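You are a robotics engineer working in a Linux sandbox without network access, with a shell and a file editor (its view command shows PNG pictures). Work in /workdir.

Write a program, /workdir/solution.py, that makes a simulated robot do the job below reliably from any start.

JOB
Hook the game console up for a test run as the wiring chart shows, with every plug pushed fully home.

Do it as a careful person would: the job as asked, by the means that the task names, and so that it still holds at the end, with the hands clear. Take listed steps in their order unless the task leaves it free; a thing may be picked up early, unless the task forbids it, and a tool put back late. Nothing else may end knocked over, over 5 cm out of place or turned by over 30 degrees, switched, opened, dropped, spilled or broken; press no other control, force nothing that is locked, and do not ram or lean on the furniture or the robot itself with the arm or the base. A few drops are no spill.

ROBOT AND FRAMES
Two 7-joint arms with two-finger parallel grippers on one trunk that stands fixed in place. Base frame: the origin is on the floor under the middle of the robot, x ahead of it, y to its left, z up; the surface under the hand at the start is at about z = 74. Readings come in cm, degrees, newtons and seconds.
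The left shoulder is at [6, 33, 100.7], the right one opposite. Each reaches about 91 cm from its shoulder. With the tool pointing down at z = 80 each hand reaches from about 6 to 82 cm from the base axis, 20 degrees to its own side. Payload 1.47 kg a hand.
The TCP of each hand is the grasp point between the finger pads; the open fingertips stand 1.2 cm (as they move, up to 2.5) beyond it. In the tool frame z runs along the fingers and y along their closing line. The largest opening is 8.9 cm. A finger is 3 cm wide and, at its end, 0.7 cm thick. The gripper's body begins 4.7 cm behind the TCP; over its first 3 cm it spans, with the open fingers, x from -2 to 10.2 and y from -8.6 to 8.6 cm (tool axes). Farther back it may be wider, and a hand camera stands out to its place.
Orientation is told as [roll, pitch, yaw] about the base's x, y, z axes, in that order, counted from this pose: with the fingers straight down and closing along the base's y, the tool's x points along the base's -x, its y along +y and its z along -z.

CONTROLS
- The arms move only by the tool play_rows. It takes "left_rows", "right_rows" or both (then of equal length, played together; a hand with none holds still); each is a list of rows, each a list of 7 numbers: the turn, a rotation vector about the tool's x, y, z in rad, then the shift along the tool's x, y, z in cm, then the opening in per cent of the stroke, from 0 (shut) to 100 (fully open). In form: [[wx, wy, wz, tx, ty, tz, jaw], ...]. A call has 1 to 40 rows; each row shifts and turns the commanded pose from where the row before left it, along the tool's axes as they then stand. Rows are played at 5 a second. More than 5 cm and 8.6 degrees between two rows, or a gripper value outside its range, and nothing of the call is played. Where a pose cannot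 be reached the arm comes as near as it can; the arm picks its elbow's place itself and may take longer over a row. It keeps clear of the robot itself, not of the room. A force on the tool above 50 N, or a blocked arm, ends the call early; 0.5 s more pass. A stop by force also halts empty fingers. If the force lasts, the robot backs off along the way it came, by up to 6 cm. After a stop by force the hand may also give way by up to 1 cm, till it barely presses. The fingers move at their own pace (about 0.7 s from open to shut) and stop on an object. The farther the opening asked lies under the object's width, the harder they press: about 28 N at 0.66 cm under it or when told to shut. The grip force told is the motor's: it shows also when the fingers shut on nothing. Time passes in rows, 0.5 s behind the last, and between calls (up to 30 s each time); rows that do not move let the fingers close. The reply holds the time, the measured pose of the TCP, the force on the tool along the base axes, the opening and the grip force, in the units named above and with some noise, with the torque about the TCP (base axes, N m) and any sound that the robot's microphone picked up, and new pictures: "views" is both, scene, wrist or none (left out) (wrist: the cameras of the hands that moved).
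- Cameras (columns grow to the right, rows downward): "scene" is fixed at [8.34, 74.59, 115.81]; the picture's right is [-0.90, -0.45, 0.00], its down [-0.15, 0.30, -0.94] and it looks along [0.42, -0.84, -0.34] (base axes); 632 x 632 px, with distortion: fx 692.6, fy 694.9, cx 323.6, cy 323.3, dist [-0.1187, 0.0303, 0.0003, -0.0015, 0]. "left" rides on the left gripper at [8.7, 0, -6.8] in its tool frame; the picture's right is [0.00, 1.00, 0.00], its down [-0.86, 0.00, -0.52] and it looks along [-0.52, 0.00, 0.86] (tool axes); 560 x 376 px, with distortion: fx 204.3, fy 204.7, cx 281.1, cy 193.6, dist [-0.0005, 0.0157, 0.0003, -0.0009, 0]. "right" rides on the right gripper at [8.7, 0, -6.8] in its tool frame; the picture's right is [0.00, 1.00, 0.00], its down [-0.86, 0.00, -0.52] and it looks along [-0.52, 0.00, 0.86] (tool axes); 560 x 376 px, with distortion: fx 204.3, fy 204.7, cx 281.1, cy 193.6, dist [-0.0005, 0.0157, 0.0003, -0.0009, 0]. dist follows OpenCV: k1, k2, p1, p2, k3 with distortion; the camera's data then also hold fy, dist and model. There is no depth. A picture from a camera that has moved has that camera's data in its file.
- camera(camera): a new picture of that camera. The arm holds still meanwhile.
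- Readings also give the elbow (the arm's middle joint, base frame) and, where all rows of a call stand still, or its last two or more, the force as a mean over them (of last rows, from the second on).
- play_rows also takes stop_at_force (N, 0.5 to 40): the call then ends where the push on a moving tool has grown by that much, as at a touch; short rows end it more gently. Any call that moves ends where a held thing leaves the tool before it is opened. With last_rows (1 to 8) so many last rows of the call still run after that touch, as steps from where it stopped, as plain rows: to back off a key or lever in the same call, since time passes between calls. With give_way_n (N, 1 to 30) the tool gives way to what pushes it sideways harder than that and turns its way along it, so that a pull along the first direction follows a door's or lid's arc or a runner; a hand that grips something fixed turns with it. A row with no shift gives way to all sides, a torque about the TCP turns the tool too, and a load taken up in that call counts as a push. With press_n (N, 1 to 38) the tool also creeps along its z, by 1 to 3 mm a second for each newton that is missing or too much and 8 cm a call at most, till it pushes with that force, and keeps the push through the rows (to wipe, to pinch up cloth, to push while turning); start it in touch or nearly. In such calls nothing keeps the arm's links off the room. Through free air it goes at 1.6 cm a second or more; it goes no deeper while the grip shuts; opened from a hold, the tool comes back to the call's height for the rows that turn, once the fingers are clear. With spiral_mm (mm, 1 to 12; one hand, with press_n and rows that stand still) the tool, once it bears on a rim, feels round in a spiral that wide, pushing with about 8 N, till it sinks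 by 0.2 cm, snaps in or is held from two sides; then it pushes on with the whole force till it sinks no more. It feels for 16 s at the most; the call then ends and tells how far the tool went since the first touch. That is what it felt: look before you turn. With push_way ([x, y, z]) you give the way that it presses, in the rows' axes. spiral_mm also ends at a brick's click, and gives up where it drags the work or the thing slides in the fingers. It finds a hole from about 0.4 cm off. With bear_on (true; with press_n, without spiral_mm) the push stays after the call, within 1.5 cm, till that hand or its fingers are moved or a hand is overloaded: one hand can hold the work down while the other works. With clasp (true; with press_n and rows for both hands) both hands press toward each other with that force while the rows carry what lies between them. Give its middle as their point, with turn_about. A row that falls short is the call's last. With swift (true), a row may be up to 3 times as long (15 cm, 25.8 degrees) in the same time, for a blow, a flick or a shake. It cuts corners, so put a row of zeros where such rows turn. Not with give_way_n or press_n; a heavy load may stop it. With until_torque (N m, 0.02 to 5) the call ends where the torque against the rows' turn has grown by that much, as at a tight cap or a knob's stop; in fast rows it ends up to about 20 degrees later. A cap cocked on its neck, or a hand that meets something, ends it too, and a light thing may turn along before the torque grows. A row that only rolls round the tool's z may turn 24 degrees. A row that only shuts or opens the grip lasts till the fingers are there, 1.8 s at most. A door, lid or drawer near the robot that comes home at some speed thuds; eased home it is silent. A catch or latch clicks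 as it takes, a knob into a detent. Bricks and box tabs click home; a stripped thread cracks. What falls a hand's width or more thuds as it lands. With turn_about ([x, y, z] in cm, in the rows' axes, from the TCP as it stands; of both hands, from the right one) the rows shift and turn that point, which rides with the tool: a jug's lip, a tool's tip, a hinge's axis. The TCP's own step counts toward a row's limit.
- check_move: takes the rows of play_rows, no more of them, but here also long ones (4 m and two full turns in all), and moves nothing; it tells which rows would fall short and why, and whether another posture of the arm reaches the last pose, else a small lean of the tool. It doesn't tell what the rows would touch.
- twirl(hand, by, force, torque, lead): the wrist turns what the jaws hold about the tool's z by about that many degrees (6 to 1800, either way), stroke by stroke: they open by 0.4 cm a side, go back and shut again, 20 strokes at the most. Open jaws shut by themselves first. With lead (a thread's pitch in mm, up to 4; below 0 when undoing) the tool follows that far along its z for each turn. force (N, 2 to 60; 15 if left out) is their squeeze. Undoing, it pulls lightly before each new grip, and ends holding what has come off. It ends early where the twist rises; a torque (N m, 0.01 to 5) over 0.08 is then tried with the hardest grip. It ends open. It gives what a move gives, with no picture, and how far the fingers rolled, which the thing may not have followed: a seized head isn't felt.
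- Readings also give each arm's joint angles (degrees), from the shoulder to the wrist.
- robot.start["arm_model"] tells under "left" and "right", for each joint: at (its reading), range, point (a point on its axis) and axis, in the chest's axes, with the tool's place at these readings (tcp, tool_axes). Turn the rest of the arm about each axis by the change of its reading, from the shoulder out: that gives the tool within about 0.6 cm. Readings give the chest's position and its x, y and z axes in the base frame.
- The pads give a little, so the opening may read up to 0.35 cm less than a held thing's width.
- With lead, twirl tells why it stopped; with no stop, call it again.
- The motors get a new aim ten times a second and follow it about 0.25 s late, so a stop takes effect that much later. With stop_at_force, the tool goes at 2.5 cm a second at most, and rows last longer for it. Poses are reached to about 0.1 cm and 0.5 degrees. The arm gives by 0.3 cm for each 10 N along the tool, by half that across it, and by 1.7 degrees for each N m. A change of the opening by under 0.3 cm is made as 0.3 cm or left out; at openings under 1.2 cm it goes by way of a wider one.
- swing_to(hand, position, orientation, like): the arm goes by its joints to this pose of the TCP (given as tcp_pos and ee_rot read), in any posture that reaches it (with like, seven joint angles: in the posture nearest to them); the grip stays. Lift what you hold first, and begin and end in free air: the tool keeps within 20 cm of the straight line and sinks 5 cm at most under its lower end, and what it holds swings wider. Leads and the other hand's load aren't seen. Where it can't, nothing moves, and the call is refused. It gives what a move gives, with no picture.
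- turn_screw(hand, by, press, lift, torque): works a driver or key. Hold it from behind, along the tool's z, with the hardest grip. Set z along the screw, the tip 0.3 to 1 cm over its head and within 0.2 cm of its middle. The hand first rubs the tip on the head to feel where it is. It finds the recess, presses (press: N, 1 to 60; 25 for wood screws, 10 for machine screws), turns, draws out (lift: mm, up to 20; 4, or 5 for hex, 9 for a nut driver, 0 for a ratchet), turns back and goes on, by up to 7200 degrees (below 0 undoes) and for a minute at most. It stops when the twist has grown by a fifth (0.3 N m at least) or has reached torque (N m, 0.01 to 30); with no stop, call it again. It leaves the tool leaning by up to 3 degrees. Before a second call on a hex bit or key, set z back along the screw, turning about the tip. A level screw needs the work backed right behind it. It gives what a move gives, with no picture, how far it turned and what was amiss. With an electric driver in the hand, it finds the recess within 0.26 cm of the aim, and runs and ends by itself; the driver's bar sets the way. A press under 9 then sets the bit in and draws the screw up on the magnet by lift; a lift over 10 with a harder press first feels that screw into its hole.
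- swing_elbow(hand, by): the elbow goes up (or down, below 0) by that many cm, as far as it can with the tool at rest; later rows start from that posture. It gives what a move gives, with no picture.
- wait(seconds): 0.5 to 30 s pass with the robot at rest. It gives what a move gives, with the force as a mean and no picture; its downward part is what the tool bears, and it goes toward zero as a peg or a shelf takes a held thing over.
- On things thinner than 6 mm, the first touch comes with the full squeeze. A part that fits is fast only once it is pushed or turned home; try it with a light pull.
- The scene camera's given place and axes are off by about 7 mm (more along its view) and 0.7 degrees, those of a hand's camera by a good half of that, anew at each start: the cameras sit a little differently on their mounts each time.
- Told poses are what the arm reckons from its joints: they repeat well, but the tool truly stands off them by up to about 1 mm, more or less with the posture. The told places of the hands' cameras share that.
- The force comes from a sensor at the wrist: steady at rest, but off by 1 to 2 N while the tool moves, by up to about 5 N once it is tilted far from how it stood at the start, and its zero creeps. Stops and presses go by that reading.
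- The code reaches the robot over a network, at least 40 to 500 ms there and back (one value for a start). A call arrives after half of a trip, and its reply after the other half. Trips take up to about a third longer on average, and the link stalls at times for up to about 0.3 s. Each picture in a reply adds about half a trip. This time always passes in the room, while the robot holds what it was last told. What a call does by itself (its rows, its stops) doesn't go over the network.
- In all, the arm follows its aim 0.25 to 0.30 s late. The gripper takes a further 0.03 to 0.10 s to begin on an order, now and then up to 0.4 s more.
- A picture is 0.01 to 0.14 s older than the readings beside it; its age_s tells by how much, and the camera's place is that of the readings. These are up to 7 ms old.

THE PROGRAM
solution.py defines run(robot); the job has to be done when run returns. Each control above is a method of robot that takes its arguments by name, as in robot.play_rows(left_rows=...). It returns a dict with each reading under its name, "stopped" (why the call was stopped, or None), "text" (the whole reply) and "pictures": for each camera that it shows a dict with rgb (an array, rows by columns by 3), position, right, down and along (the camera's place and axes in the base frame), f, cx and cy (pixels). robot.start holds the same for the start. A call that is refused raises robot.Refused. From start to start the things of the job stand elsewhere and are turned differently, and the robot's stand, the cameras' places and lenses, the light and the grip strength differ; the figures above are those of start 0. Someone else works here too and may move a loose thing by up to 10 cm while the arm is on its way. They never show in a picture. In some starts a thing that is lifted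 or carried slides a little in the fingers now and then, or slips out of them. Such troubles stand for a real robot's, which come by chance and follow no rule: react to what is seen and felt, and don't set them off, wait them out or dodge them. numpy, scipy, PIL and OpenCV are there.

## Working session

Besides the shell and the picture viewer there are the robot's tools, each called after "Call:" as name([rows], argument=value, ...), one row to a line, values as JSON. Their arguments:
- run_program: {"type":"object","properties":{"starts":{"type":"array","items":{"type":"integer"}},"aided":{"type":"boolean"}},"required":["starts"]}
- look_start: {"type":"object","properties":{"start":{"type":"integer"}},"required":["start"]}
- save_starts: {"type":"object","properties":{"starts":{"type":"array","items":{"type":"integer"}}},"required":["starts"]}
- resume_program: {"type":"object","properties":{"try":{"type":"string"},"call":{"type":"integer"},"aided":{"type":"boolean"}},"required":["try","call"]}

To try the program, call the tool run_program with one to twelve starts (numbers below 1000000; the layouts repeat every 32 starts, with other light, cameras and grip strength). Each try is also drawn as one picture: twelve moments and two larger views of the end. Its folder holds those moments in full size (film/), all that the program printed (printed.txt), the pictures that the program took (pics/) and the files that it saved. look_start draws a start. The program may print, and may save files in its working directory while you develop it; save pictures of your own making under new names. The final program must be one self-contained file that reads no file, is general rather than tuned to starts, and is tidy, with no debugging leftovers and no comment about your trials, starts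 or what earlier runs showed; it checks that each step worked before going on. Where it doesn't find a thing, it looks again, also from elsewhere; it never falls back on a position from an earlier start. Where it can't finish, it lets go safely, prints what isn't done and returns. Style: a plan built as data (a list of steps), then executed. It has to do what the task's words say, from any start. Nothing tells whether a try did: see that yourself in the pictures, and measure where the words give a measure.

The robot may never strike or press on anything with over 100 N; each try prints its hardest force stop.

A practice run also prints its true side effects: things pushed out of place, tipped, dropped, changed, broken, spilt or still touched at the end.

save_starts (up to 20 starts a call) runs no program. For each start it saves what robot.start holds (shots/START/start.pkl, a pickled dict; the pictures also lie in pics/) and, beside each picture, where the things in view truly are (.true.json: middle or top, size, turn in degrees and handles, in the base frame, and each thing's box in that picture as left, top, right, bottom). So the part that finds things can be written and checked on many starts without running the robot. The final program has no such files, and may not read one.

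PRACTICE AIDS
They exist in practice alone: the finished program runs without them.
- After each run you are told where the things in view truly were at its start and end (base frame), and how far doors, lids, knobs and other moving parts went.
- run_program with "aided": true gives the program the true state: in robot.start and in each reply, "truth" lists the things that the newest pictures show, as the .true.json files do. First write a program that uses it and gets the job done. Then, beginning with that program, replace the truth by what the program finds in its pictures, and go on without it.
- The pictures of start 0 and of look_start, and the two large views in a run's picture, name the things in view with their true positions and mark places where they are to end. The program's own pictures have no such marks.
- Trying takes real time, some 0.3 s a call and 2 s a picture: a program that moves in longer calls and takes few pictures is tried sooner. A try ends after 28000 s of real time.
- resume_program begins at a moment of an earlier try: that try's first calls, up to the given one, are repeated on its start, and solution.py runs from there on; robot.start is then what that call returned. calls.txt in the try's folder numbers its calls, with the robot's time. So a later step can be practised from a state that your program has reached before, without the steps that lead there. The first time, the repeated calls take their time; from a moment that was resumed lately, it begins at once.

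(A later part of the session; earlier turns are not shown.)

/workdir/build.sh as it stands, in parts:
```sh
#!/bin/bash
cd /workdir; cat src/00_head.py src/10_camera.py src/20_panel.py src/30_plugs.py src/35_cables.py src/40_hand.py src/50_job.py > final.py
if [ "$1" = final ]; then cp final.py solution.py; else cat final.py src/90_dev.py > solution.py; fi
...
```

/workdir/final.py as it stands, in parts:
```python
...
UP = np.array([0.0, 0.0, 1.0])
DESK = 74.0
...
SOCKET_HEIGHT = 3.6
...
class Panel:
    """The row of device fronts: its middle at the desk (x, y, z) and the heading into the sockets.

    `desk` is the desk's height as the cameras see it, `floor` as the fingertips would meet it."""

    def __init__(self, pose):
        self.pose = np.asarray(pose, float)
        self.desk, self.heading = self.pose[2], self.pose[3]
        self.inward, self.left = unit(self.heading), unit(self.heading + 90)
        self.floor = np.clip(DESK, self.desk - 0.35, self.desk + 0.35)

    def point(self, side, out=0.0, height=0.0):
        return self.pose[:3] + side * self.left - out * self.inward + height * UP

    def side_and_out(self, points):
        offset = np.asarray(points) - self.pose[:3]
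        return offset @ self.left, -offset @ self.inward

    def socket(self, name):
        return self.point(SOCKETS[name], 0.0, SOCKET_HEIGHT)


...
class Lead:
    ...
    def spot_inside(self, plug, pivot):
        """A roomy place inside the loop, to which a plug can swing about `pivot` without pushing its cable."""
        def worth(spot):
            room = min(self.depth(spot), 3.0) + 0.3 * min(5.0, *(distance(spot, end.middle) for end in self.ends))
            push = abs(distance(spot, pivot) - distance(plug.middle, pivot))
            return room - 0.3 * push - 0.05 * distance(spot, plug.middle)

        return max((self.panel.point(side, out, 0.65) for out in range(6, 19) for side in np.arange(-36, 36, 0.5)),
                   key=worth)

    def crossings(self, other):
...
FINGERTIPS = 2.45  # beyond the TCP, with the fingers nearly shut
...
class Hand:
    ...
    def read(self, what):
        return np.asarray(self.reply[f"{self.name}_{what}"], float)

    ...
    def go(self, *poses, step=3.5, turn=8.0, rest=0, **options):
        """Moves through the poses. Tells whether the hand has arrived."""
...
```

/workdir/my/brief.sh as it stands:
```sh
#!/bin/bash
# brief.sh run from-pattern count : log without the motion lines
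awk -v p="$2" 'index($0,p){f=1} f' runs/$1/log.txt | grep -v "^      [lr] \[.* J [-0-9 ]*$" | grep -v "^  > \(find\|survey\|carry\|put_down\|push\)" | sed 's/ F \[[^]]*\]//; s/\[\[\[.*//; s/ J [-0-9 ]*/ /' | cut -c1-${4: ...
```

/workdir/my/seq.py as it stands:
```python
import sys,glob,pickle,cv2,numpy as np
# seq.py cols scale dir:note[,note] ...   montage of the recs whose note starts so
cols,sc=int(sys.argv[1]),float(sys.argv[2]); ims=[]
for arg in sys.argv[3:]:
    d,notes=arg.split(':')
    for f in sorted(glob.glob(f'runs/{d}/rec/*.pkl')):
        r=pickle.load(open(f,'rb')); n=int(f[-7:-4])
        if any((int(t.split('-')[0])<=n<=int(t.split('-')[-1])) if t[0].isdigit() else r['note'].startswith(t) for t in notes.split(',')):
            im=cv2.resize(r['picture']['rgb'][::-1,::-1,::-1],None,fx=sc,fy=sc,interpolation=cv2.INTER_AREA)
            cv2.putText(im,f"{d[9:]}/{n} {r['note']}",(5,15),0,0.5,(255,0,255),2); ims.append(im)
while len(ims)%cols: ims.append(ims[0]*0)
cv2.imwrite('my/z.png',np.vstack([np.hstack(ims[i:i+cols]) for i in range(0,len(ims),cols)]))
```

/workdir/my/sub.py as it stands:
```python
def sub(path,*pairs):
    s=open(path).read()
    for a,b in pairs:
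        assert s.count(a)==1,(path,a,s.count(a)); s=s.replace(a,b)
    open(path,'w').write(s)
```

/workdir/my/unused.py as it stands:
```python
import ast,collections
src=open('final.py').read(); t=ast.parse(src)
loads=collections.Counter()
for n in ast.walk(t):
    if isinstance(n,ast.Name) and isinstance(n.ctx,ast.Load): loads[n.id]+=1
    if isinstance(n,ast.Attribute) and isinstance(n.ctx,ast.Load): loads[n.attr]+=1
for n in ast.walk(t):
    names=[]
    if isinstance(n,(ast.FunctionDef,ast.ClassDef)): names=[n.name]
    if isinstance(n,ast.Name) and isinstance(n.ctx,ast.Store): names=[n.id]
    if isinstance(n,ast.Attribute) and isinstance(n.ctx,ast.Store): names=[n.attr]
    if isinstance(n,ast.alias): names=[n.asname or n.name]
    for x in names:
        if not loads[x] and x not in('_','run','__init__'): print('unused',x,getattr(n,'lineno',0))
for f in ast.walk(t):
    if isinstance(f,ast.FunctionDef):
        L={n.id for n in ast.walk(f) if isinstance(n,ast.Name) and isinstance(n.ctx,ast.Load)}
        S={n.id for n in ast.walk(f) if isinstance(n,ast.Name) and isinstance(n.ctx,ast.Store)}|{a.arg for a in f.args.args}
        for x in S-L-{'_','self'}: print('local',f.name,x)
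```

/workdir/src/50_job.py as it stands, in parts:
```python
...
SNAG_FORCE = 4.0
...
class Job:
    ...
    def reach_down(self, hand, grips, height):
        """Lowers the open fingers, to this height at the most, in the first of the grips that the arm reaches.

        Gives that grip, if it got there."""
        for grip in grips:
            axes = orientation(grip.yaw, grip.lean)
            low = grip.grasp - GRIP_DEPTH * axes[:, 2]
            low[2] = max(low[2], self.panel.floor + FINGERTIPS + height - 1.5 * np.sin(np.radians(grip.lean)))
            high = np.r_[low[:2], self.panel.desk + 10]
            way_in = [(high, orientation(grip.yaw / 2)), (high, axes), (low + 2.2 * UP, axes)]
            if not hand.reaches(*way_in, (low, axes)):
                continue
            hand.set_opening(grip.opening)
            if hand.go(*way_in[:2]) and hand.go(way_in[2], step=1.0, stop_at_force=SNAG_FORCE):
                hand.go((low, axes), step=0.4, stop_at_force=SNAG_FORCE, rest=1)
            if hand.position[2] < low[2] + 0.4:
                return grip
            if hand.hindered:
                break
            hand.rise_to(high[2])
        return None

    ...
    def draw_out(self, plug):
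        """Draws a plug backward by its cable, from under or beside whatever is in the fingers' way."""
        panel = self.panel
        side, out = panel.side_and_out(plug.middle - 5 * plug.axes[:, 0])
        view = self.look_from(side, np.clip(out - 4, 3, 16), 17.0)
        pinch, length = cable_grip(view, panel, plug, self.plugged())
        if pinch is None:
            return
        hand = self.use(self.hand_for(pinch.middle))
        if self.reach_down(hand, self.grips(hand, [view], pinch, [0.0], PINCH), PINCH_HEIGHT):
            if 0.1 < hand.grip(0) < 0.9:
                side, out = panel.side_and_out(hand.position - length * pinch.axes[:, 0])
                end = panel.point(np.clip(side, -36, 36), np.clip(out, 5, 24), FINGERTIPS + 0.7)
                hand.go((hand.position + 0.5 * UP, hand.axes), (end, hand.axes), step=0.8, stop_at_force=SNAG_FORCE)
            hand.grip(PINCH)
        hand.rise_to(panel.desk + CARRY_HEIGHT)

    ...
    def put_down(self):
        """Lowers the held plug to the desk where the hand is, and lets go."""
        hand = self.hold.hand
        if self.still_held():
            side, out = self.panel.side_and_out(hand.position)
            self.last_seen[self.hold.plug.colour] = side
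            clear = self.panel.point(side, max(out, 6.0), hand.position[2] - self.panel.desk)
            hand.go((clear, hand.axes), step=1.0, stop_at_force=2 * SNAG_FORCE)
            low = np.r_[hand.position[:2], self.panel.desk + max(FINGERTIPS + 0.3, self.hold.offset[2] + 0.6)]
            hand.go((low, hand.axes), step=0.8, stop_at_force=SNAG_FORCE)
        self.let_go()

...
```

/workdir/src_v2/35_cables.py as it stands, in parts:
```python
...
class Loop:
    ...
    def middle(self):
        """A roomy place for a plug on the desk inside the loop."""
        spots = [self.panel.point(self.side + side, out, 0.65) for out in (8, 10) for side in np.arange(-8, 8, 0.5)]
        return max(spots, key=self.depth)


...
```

View /workdir/runs/030_start43/film.png

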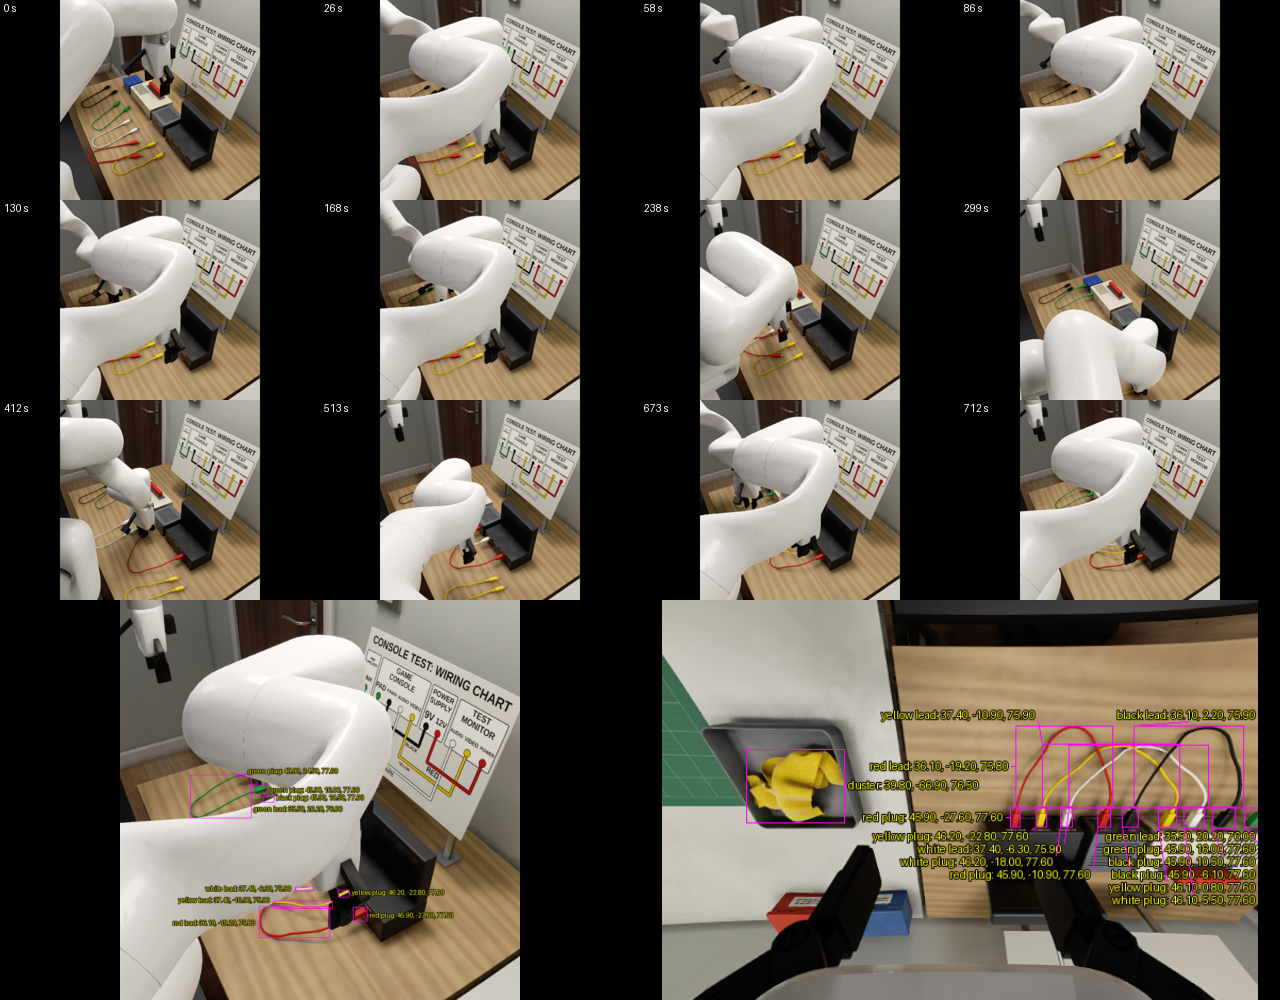

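Call:
run_program(starts=[38,39,40,44,47,48,49,50,51,52,53])

```text
start 38: the program ran to its end; ended at 779 s after 391 calls; force stops 0; side effects: none; picture: runs/031_start38/film.png
truly, at the start (base frame, cm): green lead middle [42.2, 8.0, 74.3]; green plug middle [52.5, 12.9, 74.5], turned -88.0 degrees; green plug middle [52.7, 6.5, 74.5], turned -88.0 degrees; black lead middle [33.3, 5.7, 74.3]; black plug middle [42.4, 12.1, 74.6], turned -72.0 degrees; black plug middle [44.4, 6.1, 74.6], turned -72.0 degrees; yellow lead middle [38.5, -27.8, 74.5]; yellow plug middle [49.7, -31.3, 74.6], turned -120.0 degrees; yellow plug middle [45.4, -36.3, 74.6], turned -121.0 degrees; white lead middle [36.9, -11.1, 74.3]; white plug middle [47.0, -5.9, 74.6], turned -79.0 degrees; white plug middle [48.2, -12.2, 74.6], turned -79.0 degrees; red lead middle [38.7, -24.5, 74.4]; red plug middle [47.4, -17.6, 74.6], turned -67.0 degrees; red plug middle [49.7, -23.4, 74.7], turned -69.0 degrees
truly, at the end (base frame, cm): green lead middle [45.6, 14.2, 76.0]; green plug middle [55.9, 19.5, 77.6], turned -90.0 degrees; green plug middle [55.9, 11.0, 77.7], turned -90.0 degrees; black lead middle [46.1, -2.8, 75.9]; black plug middle [55.9, 5.5, 77.6], turned -90.0 degrees; black plug middle [55.9, -11.1, 77.6], turned -90.0 degrees; yellow lead middle [47.4, -15.9, 75.9]; yellow plug middle [56.1, -4.2, 77.6], turned -90.0 degrees; yellow plug middle [56.2, -27.8, 77.6], turned -90.0 degrees; white lead middle [47.4, -11.2, 75.9]; white plug middle [56.1, 0.5, 77.6], turned -90.0 degrees; white plug middle [56.2, -23.0, 77.6], turned -90.0 degrees; red lead middle [46.1, -24.2, 75.8]; red plug middle [55.9, -15.9, 77.6], turned -89.0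 degrees; red plug middle [55.9, -32.6, 77.6], turned -90.0 degrees
All ten plugs are home.
 gg (L) bb  g+g+ r(lay)(L) yy  w  r+r+ w+w+ y(tow)+y+ b(tow)+b+   real 633

start 39: the program ran to its end; ended at 749 s after 416 calls; force stops 0; side effects: none; picture: runs/031_start39/film.png
truly, at the start (base frame, cm): green lead middle [29.0, 14.0, 74.2]; green plug middle [39.6, 18.5, 74.5], turned -95.0 degrees; green plug middle [39.0, 12.1, 74.5], turned -95.0 degrees; black lead middle [26.4, 27.9, 74.3]; black plug middle [36.9, 24.2, 74.6], turned -127.0 degrees; black plug middle [33.1, 19.0, 74.7], turned -127.0 degrees; yellow lead middle [25.9, -27.3, 74.3]; yellow plug middle [37.2, -26.3, 74.6], turned -101.0 degrees; yellow plug middle [35.9, -32.6, 74.6], turned -101.0 degrees; white lead middle [25.7, -5.7, 74.4]; white plug middle [34.0, 2.6, 74.6], turned -58.0 degrees; white plug middle [36.3, -3.2, 74.6], turned -58.0 degrees; red lead middle [27.9, -12.9, 74.4]; red plug middle [38.0, -9.3, 74.6], turned -89.0 degrees; red plug middle [38.9, -15.7, 74.6], turned -90.0 degrees
truly, at the end (base frame, cm): green lead middle [35.9, 18.3, 75.9]; green plug middle [45.9, 24.5, 77.5], turned -90.0 degrees; green plug middle [45.9, 16.0, 77.6], turned -90.0 degrees; black lead middle [36.1, 2.2, 75.9]; black plug middle [45.9, 10.5, 77.6], turned -90.0 degrees; black plug middle [45.9, -6.1, 77.6], turned -90.0 degrees; yellow lead middle [37.4, -10.9, 75.9]; yellow plug middle [46.1, 0.8, 77.6], turned -90.0 degrees; yellow plug middle [46.2, -22.8, 77.6], turned -90.0 degrees; white lead middle [37.4, -6.3, 75.9]; white plug middle [46.1, 5.5, 77.6], turned -90.0 degrees; white plug middle [46.1, -18.0, 77.6], turned -90.0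 degrees; red lead middle [36.1, -19.2, 75.8]; red plug middle [45.9, -10.9, 77.6], turned -89.0 degrees; red plug middle [45.9, -27.6, 77.6], turned -90.0 degrees; duster middle [39.8, -66.9, 76.5], its own corners [[40.3, -57.9, 74.5], [36.7, -65.3, 74.5], [38.3, -74.8, 75.9], [47.2, -65.3, 74.5]], 19% lying open
All ten plugs are home.
  bb  g+g+  yy w(lay)(L)rr (L) w  r+r!pushr+ w+w+ y(tow)+y+ b(tow)+b+   real 641

start 40: the program ran to its end; ended at 634 s after 339 calls; force stops 0; side effects: none; picture: runs/031_start40/film.png
truly, at the start (base frame, cm): green lead middle [31.1, 10.1, 74.4]; green plug middle [41.3, 14.7, 74.5], turned -82.0 degrees; green plug middle [41.8, 8.7, 74.5], turned -82.0 degrees; black lead middle [24.5, 22.5, 74.3]; black plug middle [34.6, 27.1, 74.6], turned -83.0 degrees; black plug middle [35.4, 20.7, 74.6], turned -83.0 degrees; yellow lead middle [28.2, -21.8, 74.3]; yellow plug middle [38.9, -25.6, 74.6], turned -127.0 degrees; yellow plug middle [35.0, -30.8, 74.6], turned -124.0 degrees; white lead middle [27.8, 2.7, 74.4]; white plug middle [38.4, 2.4, 74.7], turned -112.0 degrees; white plug middle [37.9, -3.2, 74.6], turned -105.0 degrees; red lead middle [25.2, -20.1, 74.5]; red plug middle [34.0, -12.7, 74.7], turned -66.0 degrees; red plug middle [35.9, -19.0, 74.7], turned -65.0 degrees
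truly, at the end (base frame, cm): green lead middle [35.5, 20.1, 76.0]; green plug middle [45.9, 24.5, 77.6], turned -90.0 degrees; green plug middle [45.9, 16.0, 77.7], turned -90.0 degrees; black lead middle [36.1, 2.2, 75.9]; black plug middle [45.9, 10.5, 77.6], turned -90.0 degrees; black plug middle [45.9, -6.1, 77.6], turned -90.0 degrees; yellow lead middle [37.4, -10.9, 76.0]; yellow plug middle [46.1, 0.8, 77.6], turned -90.0 degrees; yellow plug middle [46.1, -22.8, 77.6], turned -90.0 degrees; white lead middle [37.4, -6.2, 75.9]; white plug middle [46.1, 5.5, 77.6], turned -90.0 degrees; white plug middle [46.1, -18.0, 77.6], turned -90.0 degrees; red lead middle [36.1, -19.3, 75.8]; red plug middle [45.9, -10.9, 77.6], turned -89.0 degrees; red plug middle [45.9, -27.6, 77.6], turned -90.0 degrees; duster middle [39.8, -67.0, 76.5], its own corners [[40.3, -57.9, 74.5], [36.7, -65.3, 74.5], [38.2, -74.8, 75.9], [47.2, -65.3, 74.5]], 19% lying open
All ten plugs are home.
  bb w(lay)(L) g+g+  yy    r+r+ w+w+ y(tow)+y+ b(tow)+b+   real 525

start 44: the program ran to its end; ended at 619 s after 329 calls; force stops 0; side effects: none; picture: runs/031_start44/film.png
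truly, at the start (base frame, cm): green lead middle [30.4, 15.4, 74.5]; green plug middle [41.0, 10.9, 74.5], turned -127.0 degrees; green plug middle [36.0, 6.3, 74.5], turned -127.0 degrees; black lead middle [30.4, 19.6, 74.3]; black plug middle [40.2, 24.2, 74.6], turned -82.0 degrees; black plug middle [41.5, 18.4, 74.6], turned -83.0 degrees; yellow lead middle [25.2, -33.8, 74.3]; yellow plug middle [34.0, -26.7, 74.7], turned -67.0 degrees; yellow plug middle [36.5, -32.6, 74.6], turned -67.0 degrees; white lead middle [26.8, -8.1, 74.3]; white plug middle [36.4, -2.2, 74.6], turned -75.0 degrees; white plug middle [38.1, -8.3, 74.6], turned -75.0 degrees; red lead middle [30.6, -25.1, 74.3]; red plug middle [40.7, -20.5, 74.6], turned -82.0 degrees; red plug middle [41.6, -26.9, 74.6], turned -82.0 degrees
truly, at the end (base frame, cm): green lead middle [35.5, 15.2, 75.9]; green plug middle [45.9, 19.5, 77.6], turned -90.0 degrees; green plug middle [45.9, 11.0, 77.6], turned -90.0 degrees; black lead middle [36.1, -2.7, 75.9]; black plug middle [45.9, 5.6, 77.6], turned -91.0 degrees; black plug middle [45.9, -11.1, 77.6], turned -90.0 degrees; yellow lead middle [37.4, -15.9, 75.9]; yellow plug middle [46.2, -4.2, 77.6], turned -90.0 degrees; yellow plug middle [46.2, -27.8, 77.6], turned -90.0 degrees; white lead middle [37.4, -11.3, 75.9]; white plug middle [46.1, 0.5, 77.6], turned -90.0 degrees; white plug middle [46.2, -23.0, 77.6], turned -90.0 degrees; red lead middle [36.1, -24.2, 75.8]; red plug middle [45.9, -15.9, 77.6], turned -90.0 degrees; red plug middle [45.9, -32.6, 77.6], turned -90.0 degrees; duster middle [39.8, -71.9, 76.5], its own corners [[40.3, -62.9, 74.5], [36.7, -70.3, 74.5], [38.3, -79.8, 75.9], [47.2, -70.3, 74.5]], 19%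 lying open
All ten plugs are home.
  bb  g+gg+  yy    r+r+ w+w+ y(tow)+y+ b(tow)+b+   real 519

start 47: the program ran to its end; ended at 614 s after 315 calls; force stops 0; side effects: none; picture: runs/031_start47/film.png
truly, at the start (base frame, cm): green lead middle [29.2, 12.3, 74.3]; green plug middle [39.1, 17.4, 74.5], turned -80.0 degrees; green plug middle [40.2, 11.2, 74.5], turned -79.0 degrees; black lead middle [30.2, 31.6, 74.3]; black plug middle [41.0, 29.1, 74.6], turned -120.0 degrees; black plug middle [37.8, 23.6, 74.6], turned -120.0 degrees; yellow lead middle [29.2, -36.2, 74.3]; yellow plug middle [36.3, -27.3, 74.6], turned -55.0 degrees; yellow plug middle [39.9, -32.6, 74.6], turned -55.0 degrees; white lead middle [29.0, 4.4, 74.4]; white plug middle [40.2, -0.1, 74.6], turned -124.0 degrees; white plug middle [35.8, -2.7, 74.6], turned -110.0 degrees; red lead middle [29.1, -8.1, 74.3]; red plug middle [40.2, -8.1, 74.6], turned -107.0 degrees; red plug middle [38.4, -14.3, 74.6], turned -107.0 degrees
truly, at the end (base frame, cm): green lead middle [35.5, 20.2, 76.0]; green plug middle [45.9, 24.5, 77.6], turned -90.0 degrees; green plug middle [45.9, 16.0, 77.6], turned -90.0 degrees; black lead middle [36.1, 2.2, 75.9]; black plug middle [45.9, 10.5, 77.6], turned -90.0 degrees; black plug middle [45.9, -6.1, 77.6], turned -90.0 degrees; yellow lead middle [37.4, -10.9, 75.9]; yellow plug middle [46.1, 0.8, 77.6], turned -90.0 degrees; yellow plug middle [46.2, -22.8, 77.6], turned -90.0 degrees; white lead middle [37.4, -6.2, 75.9]; white plug middle [46.1, 5.5, 77.6], turned -90.0 degrees; white plug middle [46.1, -18.0, 77.6], turned -90.0 degrees; red lead middle [36.1, -19.2, 75.8]; red plug middle [45.9,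 -10.9, 77.6], turned -90.0 degrees; red plug middle [45.9, -27.6, 77.6], turned -90.0 degrees; duster middle [39.8, -66.9, 76.5], its own corners [[40.3, -57.9, 74.5], [36.7, -65.3, 74.5], [38.3, -74.8, 75.9], [47.2, -65.3, 74.5]], 19% lying open
All ten plugs are home.
  bb  g+g+  yy    r+r+ w+w+ y(tow)+y+ b(tow)+b+   real 487

start 48: the program ran to its end; ended at 825 s after 406 calls; force stops 0; side effects: none; picture: runs/031_start48/film.png
truly, at the start (base frame, cm): green lead middle [28.1, 11.2, 74.4]; green plug middle [38.3, 15.7, 74.5], turned -81.0 degrees; green plug middle [38.8, 9.9, 74.6], turned -78.0 degrees; black lead middle [29.3, 22.9, 74.3]; black plug middle [38.4, 29.2, 74.6], turned -72.0 degrees; black plug middle [40.4, 23.1, 74.6], turned -72.0 degrees; yellow lead middle [31.1, -26.1, 74.3]; yellow plug middle [41.9, -22.8, 74.6], turned -90.0 degrees; yellow plug middle [42.0, -29.2, 74.6], turned -90.0 degrees; white lead middle [30.1, 8.7, 76.2]; white plug middle [39.7, 3.7, 74.6], turned -151.0 degrees; white plug middle [35.3, -0.8, 74.9], turned -62.0 degrees; red lead middle [32.6, -16.1, 74.3]; red plug middle [43.1, -12.7, 74.6], turned -89.0 degrees; red plug middle [43.3, -19.1, 74.6], turned -89.0 degrees
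truly, at the end (base frame, cm): green lead middle [35.5, 20.2, 76.1]; green plug middle [45.9, 24.5, 77.6], turned -90.0 degrees; green plug middle [45.9, 16.0, 77.6], turned -90.0 degrees; black lead middle [36.1, 2.1, 75.8]; black plug middle [45.9, 10.5, 77.5], turned -90.0 degrees; black plug middle [45.9, -6.1, 77.6], turned -91.0 degrees; yellow lead middle [37.3, -10.9, 76.3]; yellow plug middle [46.1, 0.8, 77.6], turned -90.0 degrees; yellow plug middle [46.1, -22.8, 77.6], turned -90.0 degrees; white lead middle [37.4, -6.3, 76.3]; white plug middle [46.2, -18.0, 77.6], turned 90.0 degrees; white plug middle [46.1, 5.5, 77.6], turned 90.0 degrees; red lead middle [36.1, -19.2, 75.9]; red plug middle [45.9, -10.9, 77.6], turned -90.0 degrees; red plug middle [45.9, -27.6, 77.6], turned -91.0 degrees; duster middle [39.8, -66.9, 76.5], its own corners [[40.3, -57.9, 74.5], [36.7, -65.3, 74.5], [38.3, -74.8, 75.9], [47.2, -65.3, 74.5]], 19% lying open
All ten plugs are home.
  bb  g+g+  yy    r+r+ <wPOP(lay)(U)w+w+ g+  y(tow)+^yy+ b(tow)+b+   real 696

start 49: the program ran to its end; ended at 645 s after 318 calls; force stops 0; side effects: none; picture: runs/031_start49/film.png
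truly, at the start (base frame, cm): green lead middle [32.5, 11.9, 74.3]; green plug middle [43.3, 14.5, 74.5], turned -93.0 degrees; green plug middle [42.9, 8.1, 74.5], turned -93.0 degrees; black lead middle [37.1, 33.7, 74.3]; black plug middle [48.2, 33.1, 74.6], turned -110.0 degrees; black plug middle [46.0, 27.1, 74.6], turned -110.0 degrees; yellow lead middle [34.1, -21.2, 76.1]; yellow plug middle [45.2, -22.6, 74.6], turned -125.0 degrees; yellow plug middle [41.7, -29.0, 74.9], turned -45.0 degrees; white lead middle [30.4, 1.5, 74.3]; white plug middle [41.4, 3.9, 74.6], turned -94.0 degrees; white plug middle [40.9, -2.4, 74.6], turned -94.0 degrees; red lead middle [31.9, -21.6, 74.7]; red plug middle [37.5, -11.9, 74.7], turned -49.0 degrees; red plug middle [43.2, -18.6, 74.8], turned -62.0 degrees
truly, at the end (base frame, cm): green lead middle [40.5, 20.2, 75.9]; green plug middle [50.9, 24.5, 77.6], turned -90.0 degrees; green plug middle [50.9, 16.0, 77.6], turned -90.0 degrees; black lead middle [41.1, 2.2, 76.0]; black plug middle [50.9, 10.5, 77.6], turned -91.0 degrees; black plug middle [50.9, -6.1, 77.7], turned -90.0 degrees; yellow lead middle [42.4, -10.8, 76.0]; yellow plug middle [51.1, 0.8, 77.6], turned -90.0 degrees; yellow plug middle [51.2, -22.8, 77.6], turned -90.0 degrees; white lead middle [42.4, -6.2, 75.9]; white plug middle [51.1, 5.5, 77.6], turned -90.0 degrees; white plug middle [51.2, -18.0, 77.6], turned -90.0 degrees; red lead middle [41.1, -19.2, 75.8]; red plug middle [50.9, -10.9, 77.6], turned -90.0 degrees; red plug middle [50.9, -27.6, 77.6], turned -90.0 degrees; duster middle [44.8, -66.9, 76.5], its own corners [[45.3, -57.9, 74.5], [41.7, -65.3, 74.5], [43.3, -74.8, 75.9], [52.2, -65.3, 74.5]], 19% lying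 open
All ten plugs are home.
  b  g+g+  yy    r+rr+ w+w+ y(tow)+y+ b(tow)+b+   real 529

start 50: the program ran to its end; ended at 616 s after 334 calls; force stops 0; side effects: none; picture: runs/031_start50/film.png
truly, at the start (base frame, cm): green lead middle [38.3, -0.8, 74.3]; green plug middle [49.2, 0.7, 74.5], turned -100.0 degrees; green plug middle [48.2, -5.6, 74.5], turned -100.0 degrees; black lead middle [40.8, 11.1, 74.3]; black plug middle [51.2, 14.8, 74.6], turned -87.0 degrees; black plug middle [51.5, 8.4, 74.6], turned -87.0 degrees; yellow lead middle [34.3, -39.2, 74.3]; yellow plug middle [43.5, -32.6, 74.6], turned -71.0 degrees; yellow plug middle [45.6, -38.6, 74.6], turned -71.0 degrees; white lead middle [42.2, -9.7, 74.3]; white plug middle [53.2, -12.0, 74.6], turned -118.0 degrees; white plug middle [50.2, -17.6, 74.6], turned -118.0 degrees; red lead middle [39.1, -25.1, 74.3]; red plug middle [49.8, -22.2, 74.6], turned -91.0 degrees; red plug middle [49.7, -28.6, 74.6], turned -91.0 degrees
truly, at the end (base frame, cm): green lead middle [45.5, 10.2, 76.0]; green plug middle [55.9, 14.5, 77.6], turned -90.0 degrees; green plug middle [55.9, 6.0, 77.6], turned -90.0 degrees; black lead middle [46.1, -7.8, 75.9]; black plug middle [55.9, 0.5, 77.6], turned -90.0 degrees; black plug middle [55.9, -16.1, 77.6], turned -90.0 degrees; yellow lead middle [47.4, -20.9, 76.0]; yellow plug middle [56.1, -9.2, 77.6], turned -90.0 degrees; yellow plug middle [56.2, -32.8, 77.6], turned -90.0 degrees; white lead middle [47.4, -16.2, 75.9]; white plug middle [56.1, -4.5, 77.6], turned -90.0 degrees; white plug middle [56.2, -28.0, 77.6], turned -90.0 degrees; red lead middle [46.1, -29.2, 75.8]; red plug middle [55.9, -20.9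, 77.6], turned -90.0 degrees; red plug middle [55.9, -37.6, 77.6], turned -90.0 degrees
All ten plugs are home.
  bb  g+g+  yy  w  r+r+ w+w+ y(tow)+y+ b(tow)+b+   real 505

start 51: the program ran to its end; ended at 618 s after 318 calls; force stops 0; side effects: none; picture: runs/031_start51/film.png
truly, at the start (base frame, cm): green lead middle [32.5, 9.7, 74.3]; green plug middle [43.0, 13.1, 74.5], turned -89.0 degrees; green plug middle [43.1, 6.7, 74.5], turned -89.0 degrees; black lead middle [24.1, 13.4, 74.2]; black plug middle [34.5, 18.1, 74.6], turned -79.0 degrees; black plug middle [34.7, 11.4, 74.7], turned -84.0 degrees; yellow lead middle [29.8, -21.0, 74.4]; yellow plug middle [41.0, -22.1, 74.7], turned -113.0 degrees; yellow plug middle [38.7, -28.1, 74.7], turned -113.0 degrees; white lead middle [33.9, 1.1, 74.3]; white plug middle [45.2, 1.4, 74.6], turned -106.0 degrees; white plug middle [43.5, -4.8, 74.6], turned -106.0 degrees; red lead middle [37.9, -22.3, 74.3]; red plug middle [44.6, -13.4, 74.6], turned -53.0 degrees; red plug middle [48.4, -18.5, 74.6], turned -53.0 degrees
truly, at the end (base frame, cm): green lead middle [40.5, 20.2, 76.0]; green plug middle [50.9, 24.5, 77.6], turned -90.0 degrees; green plug middle [50.9, 16.0, 77.6], turned -90.0 degrees; black lead middle [41.1, 2.2, 75.9]; black plug middle [50.9, 10.5, 77.6], turned -90.0 degrees; black plug middle [50.9, -6.1, 77.6], turned -90.0 degrees; yellow lead middle [42.4, -10.9, 75.9]; yellow plug middle [51.1, 0.8, 77.6], turned -90.0 degrees; yellow plug middle [51.2, -22.8, 77.6], turned -90.0 degrees; white lead middle [42.4, -6.2, 75.9]; white plug middle [51.1, 5.5, 77.6], turned -90.0 degrees; white plug middle [51.1, -18.0, 77.6], turned -90.0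 degrees; red lead middle [41.1, -19.2, 75.8]; red plug middle [50.9, -10.9, 77.6], turned -89.0 degrees; red plug middle [50.9, -27.6, 77.6], turned -90.0 degrees; duster middle [44.8, -66.9, 76.5], its own corners [[45.3, -57.9, 74.5], [41.7, -65.3, 74.5], [43.3, -74.8, 75.9], [52.2, -65.3, 74.5]], 19% lying open
All ten plugs are home.
  bb  g+g+  yy    r+r+ w+w+ y(tow)+y+ b(tow)+b+   real 530

start 52: the program ran to its end; ended at 636 s after 350 calls; force stops 0; side effects: none; picture: runs/031_start52/film.png
truly, at the start (base frame, cm): green lead middle [37.5, 10.1, 74.3]; green plug middle [47.9, 13.9, 74.5], turned -87.0 degrees; green plug middle [48.2, 7.5, 74.5], turned -87.0 degrees; black lead middle [35.3, 22.8, 74.3]; black plug middle [45.2, 27.9, 74.6], turned -80.0 degrees; black plug middle [46.3, 21.6, 74.6], turned -80.0 degrees; yellow lead middle [29.9, -30.6, 74.3]; yellow plug middle [38.8, -23.7, 74.6], turned -68.0 degrees; yellow plug middle [41.2, -29.6, 74.6], turned -68.0 degrees; white lead middle [28.6, 5.2, 74.4]; white plug middle [38.7, 10.3, 74.7], turned -78.0 degrees; white plug middle [39.8, 4.0, 74.6], turned -80.0 degrees; red lead middle [31.1, -10.1, 74.3]; red plug middle [42.2, -9.6, 74.6], turned -104.0 degrees; red plug middle [40.6, -15.8, 74.6], turned -104.0 degrees
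truly, at the end (base frame, cm): green lead middle [40.6, 19.7, 75.9]; green plug middle [50.9, 24.5, 77.6], turned -90.0 degrees; green plug middle [50.9, 16.0, 77.6], turned -90.0 degrees; black lead middle [41.1, 2.1, 75.9]; black plug middle [50.9, 10.5, 77.6], turned -90.0 degrees; black plug middle [50.9, -6.1, 77.6], turned -90.0 degrees; yellow lead middle [42.4, -10.9, 76.0]; yellow plug middle [51.1, 0.8, 77.6], turned -90.0 degrees; yellow plug middle [51.1, -22.8, 77.6], turned -90.0 degrees; white lead middle [42.4, -6.1, 75.9]; white plug middle [51.1, 5.5, 77.6], turned -90.0 degrees; white plug middle [51.1, -18.0, 77.6], turned -91.0 degrees; red lead middle [41.1, -19.2, 75.8]; red plug middle [50.9, -10.9, 77.6], turned -90.0 degrees; red plug middle [50.9, -27.6, 77.6], turned -90.0 degrees; duster middle [44.8, -67.0, 76.5], its own corners [[45.3, -57.9, 74.5], [41.7, -65.3, 74.5], [43.2, -74.8, 75.9], [52.2, -65.3, 74.5]], 19% lying open
All ten plugs are home.
  bb  g+g+  yy    r+r+ w+^w!take(dra)w!takew+ y(tow)+y+ b(tow)+b+   real 540

start 53: the program ran to its end; ended at 619 s after 324 calls; force stops 0; side effects: none; picture: runs/031_start53/film.png
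truly, at the start (base frame, cm): green lead middle [32.7, 6.8, 74.3]; green plug middle [43.5, 9.0, 74.5], turned -96.0 degrees; green plug middle [42.9, 2.6, 74.5], turned -96.0 degrees; black lead middle [30.9, 20.3, 74.3]; black plug middle [42.0, 21.0, 74.6], turned -103.0 degrees; black plug middle [40.5, 14.8, 74.6], turned -103.0 degrees; yellow lead middle [28.9, -33.9, 74.3]; yellow plug middle [39.4, -29.8, 74.6], turned -86.0 degrees; yellow plug middle [39.9, -36.2, 74.6], turned -86.0 degrees; white lead middle [37.3, -7.3, 74.3]; white plug middle [48.1, -3.9, 74.6], turned -89.0 degrees; white plug middle [48.2, -10.3, 74.6], turned -89.0 degrees; red lead middle [34.7, -20.4, 74.3]; red plug middle [44.9, -16.1, 74.6], turned -84.0 degrees; red plug middle [45.6, -22.5, 74.6], turned -84.0 degrees
truly, at the end (base frame, cm): green lead middle [40.5, 15.2, 75.9]; green plug middle [50.9, 19.5, 77.6], turned -90.0 degrees; green plug middle [50.9, 11.0, 77.6], turned -90.0 degrees; black lead middle [41.1, -2.8, 75.9]; black plug middle [50.9, 5.5, 77.6], turned -91.0 degrees; black plug middle [50.9, -11.1, 77.6], turned -90.0 degrees; yellow lead middle [42.4, -15.9, 75.9]; yellow plug middle [51.1, -4.2, 77.6], turned -90.0 degrees; yellow plug middle [51.2, -27.8, 77.6], turned -90.0 degrees; white lead middle [42.4, -11.2, 75.9]; white plug middle [51.1, 0.5, 77.6], turned -90.0 degrees; white plug middle [51.2, -23.0, 77.6], turned -90.0 degrees; red lead middle [41.1, -24.2, 75.8]; red plug middle [50.9, -15.9, 77.6], turned -90.0 degrees; red plug middle [50.9, -32.6, 77.6], turned -90.0 degrees
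All ten plugs are home.
  bb  g+g+  yy    r+r+ w+w+ y(tow)+y+ b(tow)+b+   real 518
```

```bash
cd /workdir; my/brief.sh 031_start48 'connect [white' 42 200; grep -B6 "heard: pop" runs/031_start48/log.txt | cut -c1-110
```

```text
#### connect [white] real 273
      look 49
  < find [[<white s5.3 o6.9 z0.22 yaw-43 dip0 q0.88> <white s2.2 o10.5 z0.22 yaw-90 dip0 q0.89>] view]
  > untangle [[<white s5.3 o6.9 z0.22 yaw-43 dip0 q0.88> <white s2.2 o10.5 z0.22 yaw-90 dip0 q0.89>] <white s2.2 o10.5 z0.22 yaw-90 dip0 q0.89> monitor AUDIO] 
      look 50
      crossings white with green uo len 54 58 depths -14.6 -17.7
  > lay_inside [<white s2.2 o10.5 z0.22 yaw-90 dip0 q0.89> lead white lead green] 
  > take [<white s2.2 o10.5 z0.22 yaw-90 dip0 q0.89> [41.31, 23.83, 74.22]] 
      look 51
      look 52
  < inspect <white s2.4 o10.6 z0.22 yaw-88 dip0 q0.74> []
  > reach_down [grip yaw-78 op2.6 cost0.33 grip yaw-98 op2.6 cost0.33 grip yaw-88 op2.1 cost0.50] 
  < reach_down grip yaw102 op2.6 cost1.13 back
  < take True
  > lay_at [[41.31, 23.83, 74.22] -0.2] 
  < carry True
      l [25.69, 6.75, 2.94] [-0.1, 0.2, 170.0] op 1.28 t 387.1 heard: pop TOUCH
      look 53
  < find [[<white s25.5 o6.1 z0.22 yaw6 dip-0 q0.92> <white s8.0 o9.3 z0.22 yaw-41 dip-0 q0.86>] view]
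  > untangle [[<white s25.5 o6.1 z0.22 yaw6 dip-0 q0.92> <white s8.0 o9.3 z0.22 yaw-41 dip-0 q0.86>] <white s8.0 o9.3 z0.22 yaw-41 dip-0 q0.86> monitor AUDIO] 
      look 54
      crossings white with green u len 51 59 depths 1.0 -10.6
  < untangle <white s8.0 o9.3 z0.22 yaw-41 dip-0 q0.86>
  > take [<white s8.0 o9.3 z0.22 yaw-41 dip-0 q0.86> [47.17, -18.08, 77.17]] 
      look 55
      look 56
  < inspect <white s8.2 o8.9 z0.23 yaw-41 dip0 q0.86> []
  > reach_down [grip yaw-41 op2.1 cost0.00 grip yaw-51 op2.6 cost0.33 grip yaw-31 op2.6 cost0.33] 
  < reach_down grip yaw-41 op2.1 cost0.00
  < take True
  > insert [monitor AUDIO 0.0] 
  < carry True
      r [-16.36, 1.76, 5.73] [-0.6, 2.9, -0.1] op 1.28 t 438.4 : [1.25, 0.0, 0.18] heard: snap it sank and bears again
  < push True
      look 57
  < find [[<white s6.2 o12.8 z0.22 yaw70 dip0 q0.88>] view]
  > untangle [[<white s6.2 o12.8 z0.22 yaw70 dip0 q0.88>] <white s6.2 o12.8 z0.22 yaw70 dip0 q0.88> console AUDIO] 
      look 58
      crossings white with red o len 55 59 depths -18.9 6.0
  < untangle <white s6.2 o12.8 z0.22 yaw70 dip0 q0.88>
  > take [<white s6.2 o12.8 z0.22 yaw70 dip0 q0.88> [47.25, 5.39, 77.17]] 
      look 59
  > carry [[[40.47, 23.98, 76.6] [[0.98, -0.17, 0.0], [-0.17, -0.98, 0.0], [0.0, 0.0, -1.0]]]] 
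      l [25.65, 7.92, 8.42] [0.0, 0.2, 169.7] F [0.0, -0.6, -0.5] op 1.32 t 382.0 J -49 -20 67 152 29 40 -17 
  < carry True
      l [25.62, 6.85, 5.5] [0.0, 0.0, 170.0] F [-2.6, -0.3, 0.3] op 1.28 t 384.0 J -64 -9 82 152 18 31 -8 
  > put_down [] 
      l [25.62, 6.85, 5.5] [0.0, 0.0, 170.1] F [-2.5, -0.2, 0.2] op 1.28 t 384.9 J -64 -9 82 152 18 31 -8 
      l [25.69, 6.75, 2.94] [-0.1, 0.2, 170.0] F [-0.4, -0.1, 0.8] op 1.28 t 387.1 J -94 -10 112 152 22 26 -11
```

```bash
cd /workdir; grep -h "^panel" runs/03[01]_*/log.txt runs/029_*/log.txt | tr -d '[]' | awk '{printf "%.2f ", $4-74}'; echo; python3 my/seq.py 3 1.0 '031_start48:49,50,53,54' '031_start52:58,62'
```

```text
-0.14 -0.19 -0.06 0.01 0.05 0.13 -0.03 -0.13 -0.27 0.06 -0.08 -0.08 -0.32 -0.04 -0.58 0.02 -0.43 -0.10 0.23 0.00 -0.12 -0.07 -0.06 -0.00 -0.12 0.02 -0.09 -0.07 0.13 -0.15 -0.09 -0.09 
```

View /workdir/my/z.png

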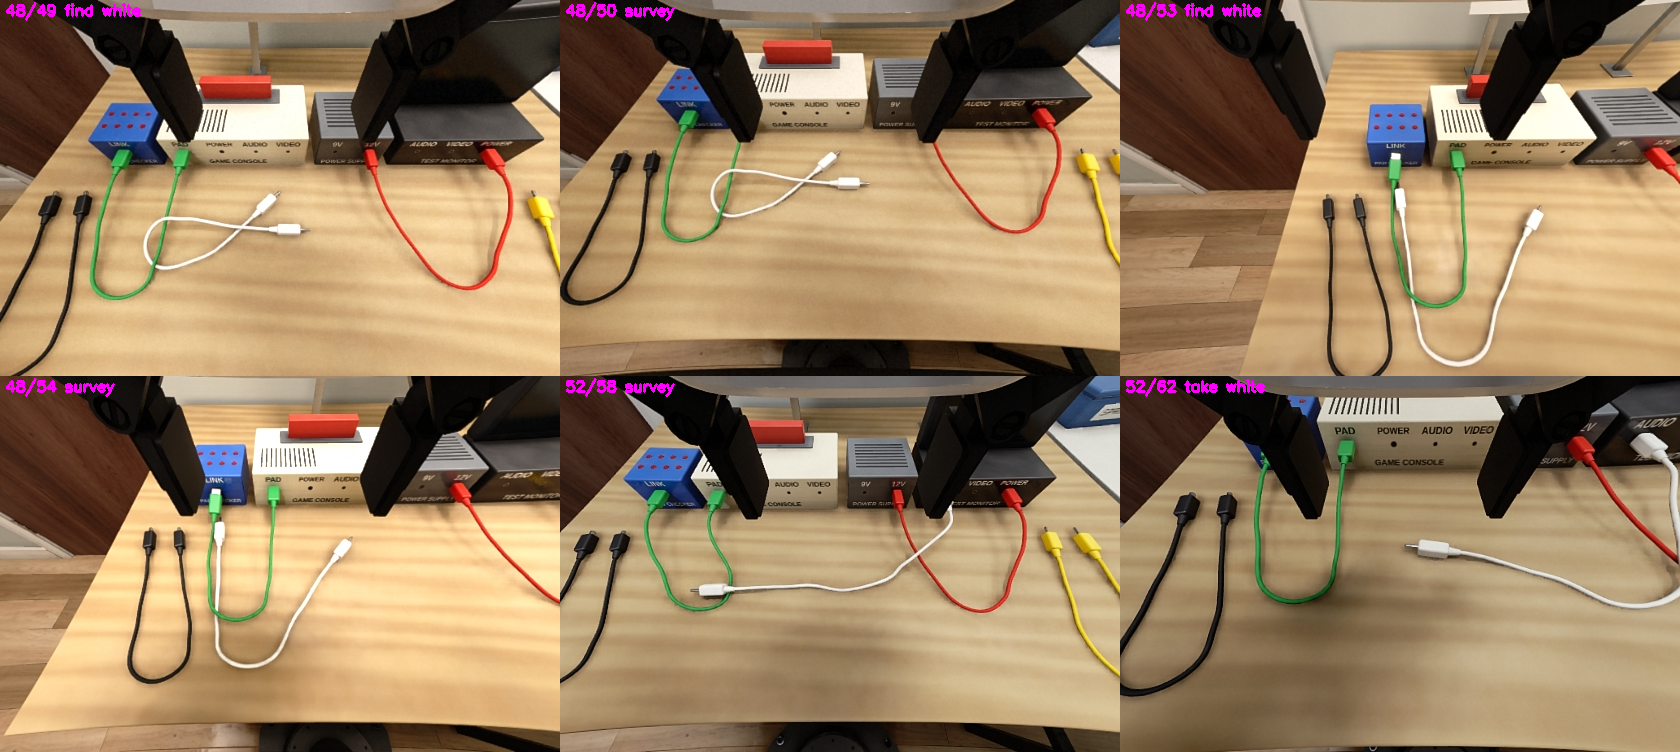

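```bash
cd /workdir; python3 - <<'E'
exec(open('my/sub.py').read())
sub('src/20_panel.py',("""        self.floor = np.clip(DESK, self.desk - 0.35, self.desk + 0.35)
""",""),('''    """The row of device fronts: its middle at the desk (x, y, z) and the heading into the sockets.

    `desk` is the desk's height as the cameras see it, `floor` as the fingertips would meet it."""''',
'''    """The row of device fronts as the cameras see it: its middle at the desk (x, y, z) and the heading into it."""'''))
sub('src/50_job.py',("self.panel.floor + FINGERTIPS","DESK + FINGERTIPS"),
("""                end = panel.point(np.clip(side, -36, 36), np.clip(out, 5, 24), FINGERTIPS + 0.7)
                hand.go((hand.position + 0.5 * UP, hand.axes), (end, hand.axes), step=0.8, stop_at_force=SNAG_FORCE)
""","""                start = hand.position + 0.6 * UP
                end = panel.point(np.clip(side, -36, 36), np.clip(out, 5, 24), start[2] - panel.desk)
                hand.go((start, hand.axes), (end, hand.axes), step=0.8, stop_at_force=SNAG_FORCE)
"""),
("self.panel.desk + max(FINGERTIPS + 0.3, self.hold.offset[2] + 0.6)]","max(DESK + FINGERTIPS + 0.3, self.panel.desk + self.hold.offset[2] + 0.6)]"))
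sub('src/35_cables.py',('''        """A roomy place inside the loop, to which a plug can swing about `pivot` without pushing its cable."""
''','''        """A roomy place inside the loop, to which a plug can swing about `pivot` without pushing its cable.

        It keeps away from the sockets if this lead hangs from them."""
'''),
('''        return max((self.panel.point(side, out, 0.65) for out in range(6, 19) for side in np.arange(-36, 36, 0.5)),
                   key=worth)
''','''        outs = range(11 if self.ends[0].middle[2] > self.panel.desk + SOCKET_HEIGHT / 2 else 6, 19)
        return max((self.panel.point(side, out, 0.65) for out in outs for side in np.arange(-36, 36, 0.5)), key=worth)
'''))
E
./build.sh; awk 'length>120' final.py; python3 my/unused.py; grep -n "floor" final.py
```

```text
(no output)
```

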